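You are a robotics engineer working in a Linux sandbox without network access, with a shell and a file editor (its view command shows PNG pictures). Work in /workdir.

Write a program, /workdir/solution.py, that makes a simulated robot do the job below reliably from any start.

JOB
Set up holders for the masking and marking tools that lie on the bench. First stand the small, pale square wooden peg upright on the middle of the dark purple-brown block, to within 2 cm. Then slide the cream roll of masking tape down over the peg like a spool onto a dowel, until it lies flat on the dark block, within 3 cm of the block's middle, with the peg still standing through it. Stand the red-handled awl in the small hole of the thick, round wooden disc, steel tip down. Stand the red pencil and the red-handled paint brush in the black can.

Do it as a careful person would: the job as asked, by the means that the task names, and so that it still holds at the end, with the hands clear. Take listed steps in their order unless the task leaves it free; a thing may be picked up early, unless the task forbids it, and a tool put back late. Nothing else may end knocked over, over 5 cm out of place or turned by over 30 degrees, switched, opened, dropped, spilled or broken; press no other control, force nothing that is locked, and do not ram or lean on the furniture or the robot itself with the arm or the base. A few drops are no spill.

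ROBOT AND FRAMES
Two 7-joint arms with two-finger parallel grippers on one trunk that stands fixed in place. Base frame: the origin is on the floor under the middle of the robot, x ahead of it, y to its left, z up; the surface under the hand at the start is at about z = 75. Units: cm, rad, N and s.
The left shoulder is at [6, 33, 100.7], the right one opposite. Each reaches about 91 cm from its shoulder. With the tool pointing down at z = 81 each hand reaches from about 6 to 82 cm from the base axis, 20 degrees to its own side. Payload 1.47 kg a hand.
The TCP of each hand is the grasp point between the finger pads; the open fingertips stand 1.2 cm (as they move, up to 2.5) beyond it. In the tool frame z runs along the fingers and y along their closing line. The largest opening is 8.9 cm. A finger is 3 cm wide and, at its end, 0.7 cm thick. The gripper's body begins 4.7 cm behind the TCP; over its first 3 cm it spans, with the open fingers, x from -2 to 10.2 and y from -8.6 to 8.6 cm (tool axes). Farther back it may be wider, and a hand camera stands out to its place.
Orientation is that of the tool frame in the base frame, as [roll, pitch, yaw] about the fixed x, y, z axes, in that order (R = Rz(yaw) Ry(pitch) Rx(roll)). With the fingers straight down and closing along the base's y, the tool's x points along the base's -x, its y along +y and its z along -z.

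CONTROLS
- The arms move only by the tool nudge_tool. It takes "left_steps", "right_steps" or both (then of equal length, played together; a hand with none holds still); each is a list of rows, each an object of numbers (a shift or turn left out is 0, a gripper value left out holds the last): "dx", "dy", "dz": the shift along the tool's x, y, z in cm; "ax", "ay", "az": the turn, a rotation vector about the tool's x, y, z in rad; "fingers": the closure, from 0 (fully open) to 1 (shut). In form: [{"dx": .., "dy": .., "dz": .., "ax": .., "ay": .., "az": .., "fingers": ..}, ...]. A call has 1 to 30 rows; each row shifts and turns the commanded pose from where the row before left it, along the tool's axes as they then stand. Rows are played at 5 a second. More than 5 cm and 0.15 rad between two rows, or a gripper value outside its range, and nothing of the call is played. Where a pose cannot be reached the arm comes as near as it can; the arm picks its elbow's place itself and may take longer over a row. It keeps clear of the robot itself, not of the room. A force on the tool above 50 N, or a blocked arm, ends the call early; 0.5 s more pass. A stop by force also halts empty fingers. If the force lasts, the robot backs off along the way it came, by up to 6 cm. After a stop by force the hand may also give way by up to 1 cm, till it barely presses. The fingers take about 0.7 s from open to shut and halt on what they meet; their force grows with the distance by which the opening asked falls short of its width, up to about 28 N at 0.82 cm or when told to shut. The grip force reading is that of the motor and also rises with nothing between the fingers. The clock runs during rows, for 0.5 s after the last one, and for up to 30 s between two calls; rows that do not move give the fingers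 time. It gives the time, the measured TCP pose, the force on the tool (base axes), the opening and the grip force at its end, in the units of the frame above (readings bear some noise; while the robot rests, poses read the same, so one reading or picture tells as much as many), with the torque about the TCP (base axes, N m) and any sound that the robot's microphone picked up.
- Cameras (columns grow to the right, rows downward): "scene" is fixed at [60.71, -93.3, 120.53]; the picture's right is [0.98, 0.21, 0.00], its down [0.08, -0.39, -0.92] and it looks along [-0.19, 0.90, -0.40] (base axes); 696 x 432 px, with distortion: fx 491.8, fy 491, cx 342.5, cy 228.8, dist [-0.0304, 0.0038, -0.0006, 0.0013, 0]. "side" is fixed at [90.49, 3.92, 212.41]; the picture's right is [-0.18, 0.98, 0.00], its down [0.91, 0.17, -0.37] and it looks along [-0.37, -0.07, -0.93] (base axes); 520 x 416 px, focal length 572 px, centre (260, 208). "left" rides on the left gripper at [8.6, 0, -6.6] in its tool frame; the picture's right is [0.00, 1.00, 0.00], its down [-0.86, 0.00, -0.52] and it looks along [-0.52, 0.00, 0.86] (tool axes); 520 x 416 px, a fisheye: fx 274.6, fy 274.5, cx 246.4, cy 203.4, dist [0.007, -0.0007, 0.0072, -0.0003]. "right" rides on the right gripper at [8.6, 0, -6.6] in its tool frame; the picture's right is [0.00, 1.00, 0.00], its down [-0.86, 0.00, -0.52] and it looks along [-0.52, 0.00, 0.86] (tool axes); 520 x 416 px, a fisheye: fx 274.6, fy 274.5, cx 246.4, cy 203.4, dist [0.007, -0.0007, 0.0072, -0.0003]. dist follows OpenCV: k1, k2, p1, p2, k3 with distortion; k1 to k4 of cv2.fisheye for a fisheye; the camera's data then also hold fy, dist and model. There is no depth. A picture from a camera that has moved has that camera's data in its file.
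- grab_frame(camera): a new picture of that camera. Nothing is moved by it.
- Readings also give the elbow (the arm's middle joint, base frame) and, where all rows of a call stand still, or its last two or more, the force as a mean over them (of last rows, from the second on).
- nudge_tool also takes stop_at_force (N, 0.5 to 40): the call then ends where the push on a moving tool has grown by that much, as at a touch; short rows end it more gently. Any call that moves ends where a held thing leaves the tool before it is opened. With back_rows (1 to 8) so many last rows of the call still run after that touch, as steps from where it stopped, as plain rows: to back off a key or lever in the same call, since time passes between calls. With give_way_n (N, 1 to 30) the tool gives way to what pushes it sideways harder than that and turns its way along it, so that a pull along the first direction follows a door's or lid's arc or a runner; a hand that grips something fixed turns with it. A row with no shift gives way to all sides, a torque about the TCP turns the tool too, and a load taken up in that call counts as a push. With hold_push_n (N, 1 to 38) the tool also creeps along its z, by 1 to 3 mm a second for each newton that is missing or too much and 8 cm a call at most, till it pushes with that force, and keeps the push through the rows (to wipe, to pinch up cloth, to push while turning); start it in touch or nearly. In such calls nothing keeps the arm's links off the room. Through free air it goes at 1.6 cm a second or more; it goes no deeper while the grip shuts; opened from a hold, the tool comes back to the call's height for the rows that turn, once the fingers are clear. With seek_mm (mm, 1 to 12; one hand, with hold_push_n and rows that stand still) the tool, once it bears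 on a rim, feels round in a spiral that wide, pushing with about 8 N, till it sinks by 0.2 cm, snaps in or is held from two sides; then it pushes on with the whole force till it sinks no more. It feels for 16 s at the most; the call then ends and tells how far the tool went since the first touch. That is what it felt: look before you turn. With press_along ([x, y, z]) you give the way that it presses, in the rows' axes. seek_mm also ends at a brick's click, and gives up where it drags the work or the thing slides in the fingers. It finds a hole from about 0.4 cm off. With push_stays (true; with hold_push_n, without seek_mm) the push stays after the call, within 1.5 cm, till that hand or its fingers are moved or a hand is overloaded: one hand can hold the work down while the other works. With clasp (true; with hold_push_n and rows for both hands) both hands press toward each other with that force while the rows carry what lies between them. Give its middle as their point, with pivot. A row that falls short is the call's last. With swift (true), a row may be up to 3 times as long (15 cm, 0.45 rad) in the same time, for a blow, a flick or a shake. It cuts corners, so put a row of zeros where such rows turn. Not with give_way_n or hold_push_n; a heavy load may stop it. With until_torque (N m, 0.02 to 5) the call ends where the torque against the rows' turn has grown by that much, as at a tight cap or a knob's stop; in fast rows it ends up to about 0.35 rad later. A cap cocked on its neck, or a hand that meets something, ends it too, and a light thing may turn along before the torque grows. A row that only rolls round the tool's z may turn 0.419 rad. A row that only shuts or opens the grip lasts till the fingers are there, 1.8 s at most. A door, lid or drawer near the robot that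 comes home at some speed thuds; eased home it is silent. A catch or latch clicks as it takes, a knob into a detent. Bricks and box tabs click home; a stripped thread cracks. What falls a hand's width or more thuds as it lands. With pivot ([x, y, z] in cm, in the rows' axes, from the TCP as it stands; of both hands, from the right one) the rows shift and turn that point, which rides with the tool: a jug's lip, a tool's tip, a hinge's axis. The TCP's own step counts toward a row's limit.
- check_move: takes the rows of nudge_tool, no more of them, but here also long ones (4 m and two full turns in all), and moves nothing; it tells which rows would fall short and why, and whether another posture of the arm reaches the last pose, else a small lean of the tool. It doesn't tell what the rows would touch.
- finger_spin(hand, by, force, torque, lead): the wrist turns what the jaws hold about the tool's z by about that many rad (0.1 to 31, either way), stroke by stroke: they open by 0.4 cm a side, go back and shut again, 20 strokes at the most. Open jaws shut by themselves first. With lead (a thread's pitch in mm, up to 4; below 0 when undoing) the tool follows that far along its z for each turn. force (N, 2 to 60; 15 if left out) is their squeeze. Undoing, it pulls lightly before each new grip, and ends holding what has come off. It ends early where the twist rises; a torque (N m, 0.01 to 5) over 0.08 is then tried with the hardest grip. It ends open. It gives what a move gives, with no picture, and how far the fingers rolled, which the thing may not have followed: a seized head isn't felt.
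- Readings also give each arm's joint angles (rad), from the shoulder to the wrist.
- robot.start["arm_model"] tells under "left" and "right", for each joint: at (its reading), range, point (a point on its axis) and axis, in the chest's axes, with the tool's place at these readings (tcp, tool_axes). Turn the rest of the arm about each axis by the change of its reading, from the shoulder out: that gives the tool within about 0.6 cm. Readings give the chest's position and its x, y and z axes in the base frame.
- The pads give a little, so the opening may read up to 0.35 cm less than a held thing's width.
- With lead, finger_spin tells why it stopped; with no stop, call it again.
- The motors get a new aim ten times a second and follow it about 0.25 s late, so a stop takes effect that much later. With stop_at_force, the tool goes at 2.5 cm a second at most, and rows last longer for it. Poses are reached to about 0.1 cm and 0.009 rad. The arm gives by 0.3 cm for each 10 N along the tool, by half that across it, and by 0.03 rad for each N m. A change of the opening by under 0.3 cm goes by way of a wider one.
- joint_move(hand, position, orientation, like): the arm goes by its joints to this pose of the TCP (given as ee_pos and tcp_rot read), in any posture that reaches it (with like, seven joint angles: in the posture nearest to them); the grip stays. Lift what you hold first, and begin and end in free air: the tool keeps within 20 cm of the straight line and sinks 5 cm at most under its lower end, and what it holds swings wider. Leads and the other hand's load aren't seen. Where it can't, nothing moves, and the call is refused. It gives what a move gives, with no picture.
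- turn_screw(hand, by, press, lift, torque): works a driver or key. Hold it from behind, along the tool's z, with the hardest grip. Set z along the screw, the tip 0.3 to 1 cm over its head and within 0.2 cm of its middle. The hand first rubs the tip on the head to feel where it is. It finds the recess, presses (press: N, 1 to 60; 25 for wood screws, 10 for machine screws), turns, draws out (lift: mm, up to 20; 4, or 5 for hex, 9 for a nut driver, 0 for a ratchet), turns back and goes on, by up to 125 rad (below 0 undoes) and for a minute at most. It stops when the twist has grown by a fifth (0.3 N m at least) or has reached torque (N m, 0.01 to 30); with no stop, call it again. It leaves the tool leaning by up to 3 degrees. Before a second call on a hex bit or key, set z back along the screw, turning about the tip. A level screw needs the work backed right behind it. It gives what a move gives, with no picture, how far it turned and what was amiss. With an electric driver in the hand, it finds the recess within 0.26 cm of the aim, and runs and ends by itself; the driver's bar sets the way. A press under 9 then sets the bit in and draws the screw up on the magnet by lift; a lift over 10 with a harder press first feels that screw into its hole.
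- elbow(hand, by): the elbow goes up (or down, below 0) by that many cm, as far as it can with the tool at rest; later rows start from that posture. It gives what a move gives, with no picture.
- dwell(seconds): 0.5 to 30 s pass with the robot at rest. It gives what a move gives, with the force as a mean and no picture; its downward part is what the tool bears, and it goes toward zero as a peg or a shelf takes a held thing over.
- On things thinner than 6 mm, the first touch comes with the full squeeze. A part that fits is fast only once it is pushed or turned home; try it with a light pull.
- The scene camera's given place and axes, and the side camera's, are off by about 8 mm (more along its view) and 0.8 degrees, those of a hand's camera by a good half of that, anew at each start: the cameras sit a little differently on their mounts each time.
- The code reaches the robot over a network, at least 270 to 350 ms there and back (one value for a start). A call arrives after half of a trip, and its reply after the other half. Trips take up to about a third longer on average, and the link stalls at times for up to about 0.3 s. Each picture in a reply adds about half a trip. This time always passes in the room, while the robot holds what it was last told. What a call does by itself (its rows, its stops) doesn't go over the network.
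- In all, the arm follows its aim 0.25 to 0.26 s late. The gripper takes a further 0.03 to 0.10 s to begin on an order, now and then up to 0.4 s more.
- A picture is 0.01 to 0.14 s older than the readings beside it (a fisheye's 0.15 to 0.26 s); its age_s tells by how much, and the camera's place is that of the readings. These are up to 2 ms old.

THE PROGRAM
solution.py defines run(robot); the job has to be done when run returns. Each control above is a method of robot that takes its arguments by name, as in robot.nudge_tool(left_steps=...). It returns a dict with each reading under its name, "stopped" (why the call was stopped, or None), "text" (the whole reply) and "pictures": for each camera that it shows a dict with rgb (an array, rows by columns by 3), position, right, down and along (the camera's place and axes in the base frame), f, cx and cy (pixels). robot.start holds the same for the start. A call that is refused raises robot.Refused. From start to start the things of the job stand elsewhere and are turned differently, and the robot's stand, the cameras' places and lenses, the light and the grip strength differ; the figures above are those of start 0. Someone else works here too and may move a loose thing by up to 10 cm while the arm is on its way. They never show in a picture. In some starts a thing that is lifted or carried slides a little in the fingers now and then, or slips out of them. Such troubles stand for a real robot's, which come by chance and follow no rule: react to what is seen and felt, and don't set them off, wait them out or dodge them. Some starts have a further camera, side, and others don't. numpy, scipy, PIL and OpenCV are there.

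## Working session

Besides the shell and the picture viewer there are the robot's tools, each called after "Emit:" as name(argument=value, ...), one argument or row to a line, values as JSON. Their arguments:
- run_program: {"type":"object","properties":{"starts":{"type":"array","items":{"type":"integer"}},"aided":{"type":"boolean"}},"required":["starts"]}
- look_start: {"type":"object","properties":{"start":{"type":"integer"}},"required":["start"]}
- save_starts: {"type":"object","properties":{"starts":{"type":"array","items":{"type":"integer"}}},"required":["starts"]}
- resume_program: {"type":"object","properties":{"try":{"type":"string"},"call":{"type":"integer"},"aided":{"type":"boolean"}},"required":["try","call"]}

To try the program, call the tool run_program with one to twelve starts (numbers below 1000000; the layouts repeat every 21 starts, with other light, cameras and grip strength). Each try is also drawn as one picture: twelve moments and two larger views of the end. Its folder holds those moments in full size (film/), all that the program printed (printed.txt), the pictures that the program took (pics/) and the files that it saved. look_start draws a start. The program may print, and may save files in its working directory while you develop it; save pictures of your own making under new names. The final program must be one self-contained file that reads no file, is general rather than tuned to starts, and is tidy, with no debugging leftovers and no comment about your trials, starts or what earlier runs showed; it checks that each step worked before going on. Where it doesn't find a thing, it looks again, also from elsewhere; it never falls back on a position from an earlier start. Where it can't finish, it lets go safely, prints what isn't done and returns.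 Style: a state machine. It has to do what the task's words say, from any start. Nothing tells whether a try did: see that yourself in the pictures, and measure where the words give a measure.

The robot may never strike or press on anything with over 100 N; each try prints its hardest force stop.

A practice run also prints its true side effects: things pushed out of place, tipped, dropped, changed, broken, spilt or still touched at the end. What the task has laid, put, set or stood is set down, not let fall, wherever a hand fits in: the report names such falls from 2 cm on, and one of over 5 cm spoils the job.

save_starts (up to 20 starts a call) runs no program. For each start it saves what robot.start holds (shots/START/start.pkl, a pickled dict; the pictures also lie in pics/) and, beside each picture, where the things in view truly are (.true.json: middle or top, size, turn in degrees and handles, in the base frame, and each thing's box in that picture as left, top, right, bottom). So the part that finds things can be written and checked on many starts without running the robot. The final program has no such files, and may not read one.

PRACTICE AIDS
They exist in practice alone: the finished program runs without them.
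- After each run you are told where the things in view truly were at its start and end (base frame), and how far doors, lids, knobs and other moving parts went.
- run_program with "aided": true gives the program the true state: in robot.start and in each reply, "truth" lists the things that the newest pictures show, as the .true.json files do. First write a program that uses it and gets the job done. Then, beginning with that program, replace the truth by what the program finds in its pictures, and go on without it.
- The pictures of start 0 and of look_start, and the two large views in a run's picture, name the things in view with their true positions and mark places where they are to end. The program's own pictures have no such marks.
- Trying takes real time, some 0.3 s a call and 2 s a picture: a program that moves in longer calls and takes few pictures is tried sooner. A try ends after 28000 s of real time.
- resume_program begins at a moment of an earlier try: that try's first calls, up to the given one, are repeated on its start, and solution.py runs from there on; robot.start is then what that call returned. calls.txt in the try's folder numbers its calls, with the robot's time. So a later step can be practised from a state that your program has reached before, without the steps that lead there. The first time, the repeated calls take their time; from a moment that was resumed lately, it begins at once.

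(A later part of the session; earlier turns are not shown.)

```bash
cd /workdir; ls -la dev dev/parts; wc -l dev/parts/*; cat dev/build.sh; cat dev/ed.py
```

```text
dev:
total 184
drwxr-xr-x 4 agent agent  4096 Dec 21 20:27 .
drwxr-xr-x 8 agent agent  4096 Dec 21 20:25 ..
drwxr-xr-x 2 agent agent  4096 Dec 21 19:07 __pycache__
-rwxr-xr-x 1 agent agent   173 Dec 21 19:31 build.sh
-rw-r--r-- 1 agent agent  1571 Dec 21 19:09 cam.py
-rw-r--r-- 1 agent agent  1288 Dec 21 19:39 data.py
-rw-r--r-- 1 agent agent   728 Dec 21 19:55 draw.py
-rw-r--r-- 1 agent agent   226 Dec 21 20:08 ed.py
-rw-r--r-- 1 agent agent  2640 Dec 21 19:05 ex.py
-rw-r--r-- 1 agent agent  2160 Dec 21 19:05 kin.py
-rw-r--r-- 1 agent agent  3498 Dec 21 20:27 mock.py
-rw-r--r-- 1 agent agent   800 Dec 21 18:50 mont.py
drwxr-xr-x 2 agent agent  4096 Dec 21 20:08 parts
-rw-r--r-- 1 agent agent   367 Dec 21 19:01 showlog.py
-rw-r--r-- 1 agent agent 82394 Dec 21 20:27 sol.py
-rw-r--r-- 1 agent agent   519 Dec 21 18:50 summ.py
-rw-r--r-- 1 agent agent  1000 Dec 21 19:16 t_cal.py
-rw-r--r-- 1 agent agent  1328 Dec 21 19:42 t_col.py
-rw-r--r-- 1 agent agent  1038 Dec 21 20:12 t_dbg.py
-rw-r--r-- 1 agent agent   945 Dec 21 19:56 t_find.py
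-rw-r--r-- 1 agent agent   524 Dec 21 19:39 t_map.py
-rw-r--r-- 1 agent agent   300 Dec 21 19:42 t_mask.py
-rw-r--r-- 1 agent agent   450 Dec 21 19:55 t_one.py
-rw-r--r-- 1 agent agent  2449 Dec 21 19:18 t_stereo.py
-rw-r--r-- 1 agent agent   962 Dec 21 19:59 t_tape.py
-rw-r--r-- 1 agent agent  3795 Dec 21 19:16 vis0.py

dev/parts:
total 108
drwxr-xr-x 2 agent agent  4096 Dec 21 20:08 .
drwxr-xr-x 4 agent agent  4096 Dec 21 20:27 ..
-rw-r--r-- 1 agent agent  3581 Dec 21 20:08 10_head.py
-rw-r--r-- 1 agent agent  7680 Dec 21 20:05 20_shapes.py
-rw-r--r-- 1 agent agent 10891 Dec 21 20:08 30_body.py
-rw-r--r-- 1 agent agent  8917 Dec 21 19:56 40_views.py
-rw-r--r-- 1 agent agent  8359 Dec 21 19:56 50_fitting.py
-rw-r--r-- 1 agent agent  5289 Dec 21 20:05 60_bench.py
-rw-r--r-- 1 agent agent 12997 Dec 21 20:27 70_planner.py
-rw-r--r-- 1 agent agent  9576 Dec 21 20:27 80_steps.py
-rw-r--r-- 1 agent agent 15088 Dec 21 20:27 90_job.py
  117 dev/parts/10_head.py
  163 dev/parts/20_shapes.py
  208 dev/parts/30_body.py
  170 dev/parts/40_views.py
  144 dev/parts/50_fitting.py
  105 dev/parts/60_bench.py
  264 dev/parts/70_planner.py
  214 dev/parts/80_steps.py
  318 dev/parts/90_job.py
 1703 total
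#!/bin/bash
cd /workdir/dev; python3 - <<'P'
import glob
open('sol.py','w').write('\n\n\n'.join(open(f).read().strip('\n') for f in sorted(glob.glob('parts/*.py')))+'\n')
P
def sub(p,a,b):
    p='/workdir/dev/parts/'+[f for f in __import__('os').listdir('/workdir/dev/parts') if f.startswith(str(p))][0]
    s=open(p).read(); assert s.count(a)==1,(p,s.count(a),a); open(p,'w').write(s.replace(a,b))
```

```bash
cd /workdir/dev/parts; cat 10_head.py 20_shapes.py 30_body.py
```

```text
"""Set up holders for the masking and marking tools on the bench.

The hand cameras survey the bench, calibrate themselves on its grain and map the clutter. Each
thing is then tracked by fitting a model of its outline and colours to the pictures. A state
machine (class Job) takes the steps in turn: plan, approach, grasp, carry, align, lower, release
and check, with states to find a thing again and to give up safely.

Units are cm, N and s; angles are in rad unless they are called degrees. Poses are 4 x 4 matrices.
"""

from collections import Counter
from dataclasses import dataclass
from enum import Enum, auto
from functools import lru_cache
from itertools import combinations, product

import cv2
import numpy as np
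from numpy.linalg import inv
from scipy import fft, ndimage
from scipy.sparse.csgraph import dijkstra
from scipy.spatial.distance import cdist
from scipy.spatial.transform import Rotation

BENCH = 75.0
AREA = ((16.0, 96.0), (-76.0, 68.0))
FULL_OPENING = 8.88
SIDES = ("left", "right")
X, Y, Z = np.eye(3)


class Setback(Exception):
    """A move or a measurement did not go as planned."""


# ------------------------------------------------------------------------------------ geometry

def frame(position=(0, 0, 0), rotation=np.eye(3)):
    pose = np.eye(4)
    pose[:3, :3], pose[:3, 3] = rotation, position
    return pose


def shift(x=0.0, y=0.0, z=0.0):
    return frame((x, y, z))


def turn(axis, degrees):
    return frame(rotation=Rotation.from_rotvec(axis * np.radians(degrees)).as_matrix())


def raised(pose, height):
    return shift(z=height) @ pose


def nudged(pose, change, basis):
    """The pose shifted and turned by six numbers (or rows of six) given in the frame basis."""
    step = np.tile(np.eye(4), change.shape[:-1] + (1, 1))
    step[..., :3, :3] = Rotation.from_rotvec(change[..., 3:]).as_matrix()
    step[..., :3, 3] = change[..., :3]
    return basis @ step @ inv(basis) @ pose


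def placed(pose, points):
    return points @ np.swapaxes(pose[..., :3, :3], -1, -2) + pose[..., None, :3, 3]


def local(pose, points):
    return (points - pose[:3, 3]) @ pose[:3, :3]


def dot(a, b):
    return np.einsum("...i,...i", a, b)


def norm(vectors):
    return np.sqrt(dot(vectors, vectors))


def unit(vectors):
    return vectors / (norm(vectors)[..., None] + 1e-9)


def angle_between(a, b):
    return Rotation.from_matrix(a[:3, :3].T @ b[:3, :3]).magnitude()


def distance_between(a, b):
    return norm(a[:3, 3] - b[:3, 3])


def line_of_poses(a, b, stride, swing=0.12):
    """Poses along the straight way from a to b, without a."""
    twist = Rotation.from_matrix(a[:3, :3].T @ b[:3, :3]).as_rotvec()
    count = int(max(distance_between(a, b) / stride, norm(twist) / swing)) + 1
    return [frame(a[:3, 3] + (b[:3, 3] - a[:3, 3]) * t,
                  a[:3, :3] @ Rotation.from_rotvec(twist * t).as_matrix())
            for t in np.arange(1, count + 1) / count]


def spaced(low, high, step):
    return np.linspace(low, high, int(np.ceil(abs(high - low) / step)) + 1)


def plane_grid(z, step, area=AREA):
    x, y = np.meshgrid(np.arange(*area[0], step), np.arange(*area[1], step), indexing="ij")
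    return np.stack([x, y, np.full_like(x, z)], -1)


def ring(radius, z, count):
    angle = np.arange(count) * 2 * np.pi / count
    return np.stack([radius * np.cos(angle), radius * np.sin(angle), np.full(count, z)], -1)


def slab_distance(excess):
    """Signed distance to an intersection of slabs, from how far each one is exceeded."""
    return norm(np.maximum(excess, 0)) + np.minimum(excess.max(-1), 0)
# -------------------------------------------------------------------------------------- shapes
#
# Every shape has, in its own frame:
#   cloud            points on its surface
#   distance(p)      signed distance of points to it
#   outline(eye)     points and tangents of its edges, and which of them the eye sees
#   spots, colours   points on it and the names of the colours expected there
#   yaws             the turns, in degrees, in which to look for it
#   look_alikes      changes of its pose that look much the same

class Box:
    yaws, look_alikes = range(0, 180, 6), (np.eye(4), turn(Z, 90))

    def __init__(self, size, colour):
        self.half = np.array(size) / 2
        points, tangents, faces = [], [], []
        for axis, a, b in product(range(3), (-1, 1), (-1, 1)):
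            along, first, second = np.roll(np.eye(3), -axis, 0) * [[1], [a], [b]]
            for t in np.linspace(-0.85, 0.85, 9):
                points.append((first + second + t * along) * self.half)
                tangents.append(along)
                faces.append((first, second))
        self.points, self.tangents, self.faces = map(np.array, (points, tangents, faces))
        lattice = np.array(list(product(*(spaced(-1, 1, 0.9 / h) for h in self.half))))
        self.cloud = lattice[np.abs(lattice).max(1) == 1] * self.half
        lattice = np.array(list(product((-1, -0.6, 0, 0.6, 1), repeat=3)))
        lattice = lattice[(np.abs(lattice) == 1).sum(1) == 1]
        self.spots, self.normals = lattice * self.half, np.trunc(lattice)
        self.colours = np.full(len(self.spots), colour)

    def distance(self, points):
        return slab_distance(np.abs(points) - self.half)

    def outline(self, eye):
        sight = unit(eye[..., None, :] - self.points)
        seen = (dot(sight[..., None, :], self.faces) > 0.08).any(-1)
        return self.points + 0 * sight, self.tangents + 0 * sight, seen


class Tube:
    """An upright cylinder with a bore, which a floor may close."""

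    yaws, look_alikes = (0,), (np.eye(4),)

    def __init__(self, radius, bore, height, floor, colour, spot_radii):
        self.radius, self.bore, self.top, self.floor = radius, bore, height / 2, floor
        self.cloud = np.vstack([ring(r, z, 32) for r in (radius, bore)
                                for z in spaced(-self.top, self.top, 1.3)])
        self.spots = np.vstack([ring(r, self.top, 12) for r in spot_radii])
        self.normals = np.tile(Z, (len(self.spots), 1))
        self.colours = np.full(len(self.spots), colour)
        rims = [ring(radius, self.top, 48), ring(radius, -self.top, 24)]
        if not floor:
            rims.append(ring(bore, self.top, 32))
        self.points = np.vstack(rims)

    def distance(self, points):
        r, z = np.hypot(points[..., 0], points[..., 1]), points[..., 2]
        solid = slab_distance(np.stack([r - self.radius, np.abs(z) - self.top], -1))
        bottom = self.floor - self.top if self.floor else -np.inf
        return np.maximum(solid, -slab_distance(np.stack([r - self.bore, bottom - z], -1)))

    def outline(self, eye):
        sight = unit(eye[..., None, :] - self.points)
        outward = unit(self.points * (1, 1, 0))
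        seen = (self.points[:, 2] * sight[..., 2] > 0) | (dot(sight, outward) > 0.1)
        return self.points + 0 * sight, np.cross(Z, outward) + 0 * sight, seen


class Rod:
    """A slim thing along x. Its profile has rows of (place from the head, half width, half
    thickness); its bands have rows of (from, to, colour); marks are lines across it."""

    yaws = range(0, 360, 4)

    def __init__(self, profile, bands, marks):
        self.profile = np.array(profile, float)
        self.length = self.profile[-1, 0]
        self.profile[:, 0] -= self.length / 2
        self.x = spaced(0.4 - self.length / 2, self.length / 2 - 0.4, 0.45)
        self.marks = np.array(marks) - self.length / 2
        self.cloud = np.vstack([ring(1, 0, 6)[:, [2, 0, 1]] * self.section(x) + x * X
                                for x in spaced(-self.length / 2, self.length / 2, 0.8)])
        spots = [(x - self.length / 2, colour) for start, end, colour in bands
                 for x in spaced(start, end, 0.5)]
        self.spots = np.array([x * X for x, _ in spots])
        self.normals = None
        self.colours = np.array([colour for _, colour in spots])
        red = self.spots[self.colours == "red", 0].mean()
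        self.look_alikes = (np.eye(4), shift(2 * red) @ turn(Z, 180))

    def section(self, x):
        """Half sizes across the rod at x, as a vector (0, y, z)."""
        return np.stack([0 * x] + [np.interp(x, *self.profile[:, [0, i]].T) for i in (1, 2)], -1)

    def distance(self, points):
        half = self.section(points[..., 0])[..., 1:]
        round_off = half.min(-1, keepdims=True)
        across = slab_distance(np.abs(points[..., 1:]) - half + round_off) - round_off[..., 0]
        return slab_distance(np.stack([np.abs(points[..., 0]) - self.length / 2, across], -1))

    def outline(self, eye):
        side = unit(np.cross(X, eye))[..., None, :]
        front = unit(eye * (0, 1, 1))[..., None, :]

        def surface(x, towards):
            return x[:, None] * X + unit(towards * self.section(x)) * self.section(x)

        points = [surface(self.x, side), surface(self.x, -side)]
        tangents = [unit(surface(self.x + 0.2, s) - surface(self.x - 0.2, s))
                    for s in (side, -side)]
        for offset in (-0.4, 0, 0.4):
            middle = self.marks[:, None] * X
            points.append(middle + offset * (surface(self.marks, side) - middle)
                          + 0.5 * (surface(self.marks, front) - middle))
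            tangents.append(side + 0 * middle)
        points, tangents = np.concatenate(points, -2), np.concatenate(tangents, -2)
        return points, tangents, np.ones(points.shape[:-1], bool)


@dataclass(eq=False)
class Thing:
    name: str
    shape: object
    sure: float  # the score from which a match counts as this thing
    pose: np.ndarray = None

    @property
    def position(self):
        return self.pose[:3, 3]

    @property
    def cloud(self):
        return placed(self.pose, self.shape.cloud)

    @property
    def top(self):
        return self.cloud[:, 2].max()

    @property
    def bottom(self):
        return self.cloud[:, 2].min()

    def distance(self, points):
        return self.shape.distance(local(self.pose, points))


def things_of_the_job():
    brush = Rod([(0, 0.3, 0.2), (0.5, 0.8, 0.4), (1.5, 1.08, 0.5), (2.8, 1.15, 0.55),
                 (4.5, 0.95, 0.5), (6.0, 0.75, 0.5), (7.0, 0.9, 0.5), (8.5, 1.5, 0.55),
                 (10.0, 1.8, 0.6), (12.8, 1.85, 0.6), (13.0, 2.0, 0.6), (17.6, 2.05, 0.55)],
                [(1.2, 9.3, "red"), (10.6, 12.4, "steel"), (13.5, 17.0, "grey")],
                (0.0, 10.0, 13.0, 17.6))
    pencil = Rod([(0, 0.38, 0.38), (15.8, 0.38, 0.38), (17.2, 0.05, 0.05)],
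                 [(1.3, 2.0, "steel"), (2.8, 15.3, "red"), (16.1, 16.5, "pine")], (0.0, 2.3, 15.8))
    awl = Rod([(0, 0.5, 0.5), (6.6, 0.5, 0.5), (6.8, 0.17, 0.17), (13.0, 0.15, 0.15),
               (15.0, 0.03, 0.03)], [(0.4, 6.2, "red"), (7.5, 12.5, "plain")], (0.0, 6.7))
    return [Thing("can", Tube(4.8, 4.4, 12.0, 0.4, "black", (1.5, 3.5)), 0.45),
            Thing("block", Box((11.0, 8.5, 4.5), "purple"), 0.4),
            Thing("disc", Tube(5.05, 0.28, 4.6, 1.0, "cream", (1.5, 3.0, 4.3)), 0.58),
            Thing("tape", Tube(5.52, 3.78, 2.5, 0.0, "cream", (4.5, 5.0)), 0.52),
            Thing("peg", Box((3.8, 4.1, 7.8), "pine"), 0.4),
            Thing("brush", brush, 0.5), Thing("pencil", pencil, 0.52), Thing("awl", awl, 0.52)]
# ---------------------------------------------------------------------------- the robot's body

CAMERA = frame((8.6, 0, -6.6), np.array([[0, 1, 0], [-0.855, 0, -0.519], [-0.519, 0, 0.855]]).T)
POINTING_DOWN = turn(Y, 180)
BALL = unit(np.array([way for way in product((-1.0, 0.0, 1.0), repeat=3) if any(way)]))


def knuckle_angle(opening):
    return np.arcsin((opening / 2 - 0.9) / 5.5)


def fingertip(opening):
    """How far the fingertips stand beyond the TCP."""
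    return 5.5 * np.cos(knuckle_angle(opening)) - 3.0


def hand_parts(opening):
    """The hand as prisms: (x range, polygon in y and z, room to spare for it), in tool axes."""
    pad, tip, a = opening / 2, fingertip(opening), knuckle_angle(opening)
    elbow = (3.5 + 2.7 * np.cos(a) + 4.85 * np.sin(a), -9.1 - 2.7 * np.sin(a) + 4.85 * np.cos(a))
    finger = [
        ((-1.5, 1.5), [(pad, tip), (pad + 0.7, tip), (pad + 0.7, tip - 1.1), (pad, tip - 1.1)], 0),
        ((-1.5, 1.5), [(pad, tip - 1.1), (pad + 1.3, tip - 1.1), (pad + 1.3, tip - 3.8),
                       (pad, tip - 3.8)], 0),
        ((-1.5, 1.5), [(pad + 1.3, tip - 3.8), (pad + 1.8, tip - 4.6), (2.7, -7.6), (1.3, -7.6),
                       (pad, tip - 3.8)], 0),
        ((-0.75, 0.75), [(pad + 1.4, tip - 4.0), elbow, (3.5, -9.1)], 0.1)]
    blocks = [((-2.2, 3.1), 5.2, -4.7, -7.0, 0.3), ((-2.7, 3.4), 5.2, -7.0, -10.0, 0.4),
              ((-3.7, 3.7), 5.0, -10.0, -14.0, 0.6), ((-3.9, 3.9), 5.4, -14.0, -18.0, 0.8),
              ((-5.5, -2.0), 1.9, -8.4, -12.6, 0.6), ((3.0, 8.0), 0.6, -9.0, -13.0, 0.6),
              ((7.2, 11.2), 1.5, -6.6, -10.2, 0.8)]
    return ([(span, np.array(polygon) * (side, 1), spare)
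             for span, polygon, spare in finger for side in (1, -1)]
            + [(span, np.array([(-y, front), (y, front), (y, back), (-y, back)]), spare)
               for span, y, front, back, spare in blocks])


def prism_points(span, polygon, step):
    corners = zip(polygon, np.roll(polygon, 1, 0))
    edge = np.vstack([a + (b - a) * spaced(0, 1, step / norm(b - a))[:-1, None] for a, b in corners])
    return np.array([(x, *point) for x in spaced(*span, step) for point in edge])


@lru_cache(maxsize=None)
def hand_cloud(opening, step):
    """Points on the hand, and the room that each is to keep."""
    parts = [(prism_points(span, polygon, step * (2 if spare > 0.2 else 1)), spare)
             for span, polygon, spare in hand_parts(opening)]
    return (np.vstack([points for points, _ in parts]),
            np.concatenate([np.full(len(points), spare) for points, spare in parts]))


class Arm:
    """Kinematics of one arm; its methods work on many postures at once."""

    RADII = np.array([7, 7, 7.5, 7, 7, 8, 6, 5.5, 5.5, 5.5, 5.2, 5.2, 4.6, 4.6, 6, 8, 4.5, 3.5])
    UPPER_ARM, FOREARM, LINKS, HAND = slice(0, 5), slice(5, 14), slice(0, 14), slice(14, None)
    ON_TOOL = np.array([(0, 0, -25), (0, 0, -20), (0, 0, -15), (0, 0, -7), (0, 0, 0), (9, 0, -8.4)])

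    def __init__(self, side, start):
        model = start["arm_model"][side]
        chest = frame(start["chest position"], np.array(start["chest axes"]).T)
        self.side, self.sign = side, 1 if side == "left" else -1
        self.zero = np.array(model["at"])
        self.low, self.high = np.array(model["range"]).T
        self.pivots = placed(chest, np.array(model["point"]))
        self.axes = unit(np.array(model["axis"]) @ chest[:3, :3].T)
        self.tool = chest @ frame(model["tcp"], Rotation.from_matrix(
            np.array(model["tool_axes"]).T).as_matrix())
        self.skews = np.array([np.cross(np.eye(3), axis) for axis in self.axes])

    def forward(self, joints):
        """Tool poses, and a point on and the direction of each joint's axis."""
        change = (joints - self.zero)[..., None, None]
        turns = (np.eye(3) + np.sin(change) * self.skews
                 + (1 - np.cos(change)) * (self.skews @ self.skews))
        pose = np.tile(np.eye(4), (len(joints), 1, 1))
        pivots, axes = np.empty((2, len(joints), 7, 3))
        for i in range(7):
            rotation = pose[:, :3, :3]
            pivots[:, i] = rotation @ self.pivots[i] + pose[:, :3, 3]
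            axes[:, i] = rotation @ self.axes[i]
            rotation = rotation @ turns[:, i]
            pose[:, :3, :3], pose[:, :3, 3] = rotation, pivots[:, i] - rotation @ self.pivots[i]
        return pose @ self.tool, pivots, axes

    def spheres(self, joints):
        """Tool poses, and the middles of spheres (of RADII) that cover the arm."""
        tool, pivots, axes = self.forward(joints)
        shoulder, elbow, wrist = pivots[:, 1], pivots[:, 3], pivots[:, 5]
        forearm = axes[:, 4] * ((elbow - wrist) * axes[:, 4]).sum(1, keepdims=True)
        links = ([shoulder - 20 * Z, shoulder - 10 * Z]
                 + [shoulder + (elbow - shoulder) * t for t in (0, 0.33, 0.67, 1)]
                 + [wrist + forearm * t for t in (1, 0.75, 0.5, 0.25)]
                 + [wrist + axes[:, 5] * t for t in (-4, 4)])
        return tool, np.hstack([np.stack(links, 1), placed(tool, self.ON_TOOL)])

    def strain(self, joints):
        """A cost for awkward postures: joints near their ends and a swung-out elbow."""
        room = np.minimum(joints - self.low, self.high - joints)
        return (8 * (np.maximum(0.6 - room, 0) ** 2).sum(-1)
                + 0.5 * joints[..., 2] ** 2 + 0.08 * joints[..., 4] ** 2)

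    def solve(self, goals, joints, rounds, relax=0):
        """Postures that reach the goals, starting from the given ones, and whether they do.
        In the first `relax` rounds the elbow also drifts towards less strain."""
        for done in range(rounds):
            tool, pivots, axes = self.forward(joints)
            twist = goals[:, :3, :3] @ np.swapaxes(tool[:, :3, :3], 1, 2)
            error = np.hstack([(goals - tool)[:, :3, 3] / 30,
                               Rotation.from_matrix(twist).as_rotvec()])[..., None]
            columns = np.concatenate([np.cross(axes, tool[:, None, :3, 3] - pivots) / 30, axes], 2)
            jacobian = np.swapaxes(columns, 1, 2)
            drift = np.zeros(joints.shape + (1,))
            if done < relax:
                probes = joints[:, None] + 0.01 * np.eye(7)
                drift = 25 * (self.strain(joints)[:, None] - self.strain(probes))[..., None]
                drift = np.clip(drift, -0.3, 0.3)
            step = (drift + columns @ np.linalg.solve(jacobian @ columns + 1e-3 * np.eye(6),
                                                      error - jacobian @ drift))[..., 0]
            step /= np.maximum(1, np.abs(step).max(1, keepdims=True) / 0.5)
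            joints = np.clip(joints + step, self.low + 0.15, self.high - 0.15)
        return joints, norm(error[..., 0]) < 4e-3

    def seeds(self, goals, joints):
        """For each goal, postures to start solving from: the present one and some plain ones."""
        wrist = goals[:, :3, 3] - 24.7 * goals[:, :3, 2] - self.pivots[0]
        plain = np.array([(0, 0, 0, 2.0, roll, bend, spin) for spin in (-2, 0, 2)
                          for roll, bend in ((0, 0.8), (1.4, 1.5), (-1.4, 1.5))])
        seeds = np.tile(np.vstack([joints, plain]), (len(goals), 1, 1))
        seeds[:, 1:, 0] = np.arctan2(wrist[:, 1], wrist[:, 0])[:, None] * self.axes[0, 2]
        return seeds


class Body:
    """The robot: its latest readings, its cameras and its plain moves."""

    def __init__(self, robot):
        self.robot, self.reading = robot, robot.start
        self.arms = {side: Arm(side, robot.start) for side in SIDES}
        self.mountings = dict.fromkeys(SIDES, np.eye(4))
        self.load = None

    def tool(self, side):
        rotation = Rotation.from_euler("xyz", self.reading[f"{side}_tcp_rot"]).as_matrix()
        return frame(self.reading[f"{side}_ee_pos"], rotation)

    def joints(self, side):
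        return np.array(self.reading[f"{side}_joint angles"])

    def opening(self, side):
        return float(np.clip(self.reading[f"{side}_grip_width"], 0, FULL_OPENING))

    def look(self, side):
        parts = []
        for hand, arm in self.arms.items():
            parts += [placed(self.tool(hand), prism_points(span, polygon, 1.5))
                      for span, polygon, _ in hand_parts(self.opening(hand))]
            middles = arm.spheres(self.joints(hand)[None])[1][0]
            parts += [middle + radius * BALL
                      for middle, radius in zip(middles[Arm.LINKS], Arm.RADII)]
        picture = self.robot.grab_frame(camera=side)["pictures"][side]
        return View(picture, side, self.mountings[side], parts)

    def command(self, control, **arguments):
        """Run a control; returns why it stopped early, if it did."""
        try:
            self.reading = control(**arguments)
        except self.robot.Refused as refusal:
            raise Setback(f"a move was refused: {refusal}") from refusal
        if self.load:
            self.load.thing.pose = self.tool(self.load.side) @ self.load.grip
        return self.reading["stopped"]

    def set_opening(self, side, opening):
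        row = {"fingers": float(np.clip(1 - opening / FULL_OPENING, 0, 1))}
        self.command(self.robot.nudge_tool, **{f"{side}_steps": [row]})

    def swing(self, side, joints):
        """Go to a posture in the joints' space."""
        goal = self.arms[side].forward(joints[None])[0][0]
        stopped = self.command(self.robot.joint_move, hand=side, position=goal[:3, 3].tolist(),
                               orientation=Rotation.from_matrix(goal[:3, :3]).as_euler("xyz").tolist(),
                               like=joints.tolist())
        if stopped or distance_between(self.tool(side), goal) > 2:
            raise Setback(f"the {side} arm did not arrive: {stopped}")

    def glide(self, side, goals, stride=1.5, touch=None):
        """Go straight from pose to pose. With a touch force, tells whether a touch ended it."""
        poses = [self.tool(side)]
        for goal in goals:
            poses += line_of_poses(poses[-1], goal, stride)
        rows = []
        for before, after in zip(poses, poses[1:]):
            step = inv(before) @ after
            values = np.r_[step[:3, 3], Rotation.from_matrix(step[:3, :3]).as_rotvec()]
            rows.append(dict(zip(("dx", "dy", "dz", "ax", "ay", "az"), values.tolist())))
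        guard = {"stop_at_force": touch} if touch else {}
        for first in range(0, len(rows), 30):
            stopped = self.command(self.robot.nudge_tool, **guard,
                                   **{f"{side}_steps": rows[first:first + 30]})
            if stopped and touch and "force" in stopped:
                return True
            if stopped:
                raise Setback(f"the {side} hand was stopped: {stopped}")
        if distance_between(self.tool(side), poses[-1]) > 1:
            raise Setback(f"the {side} hand fell short")
        return False
```

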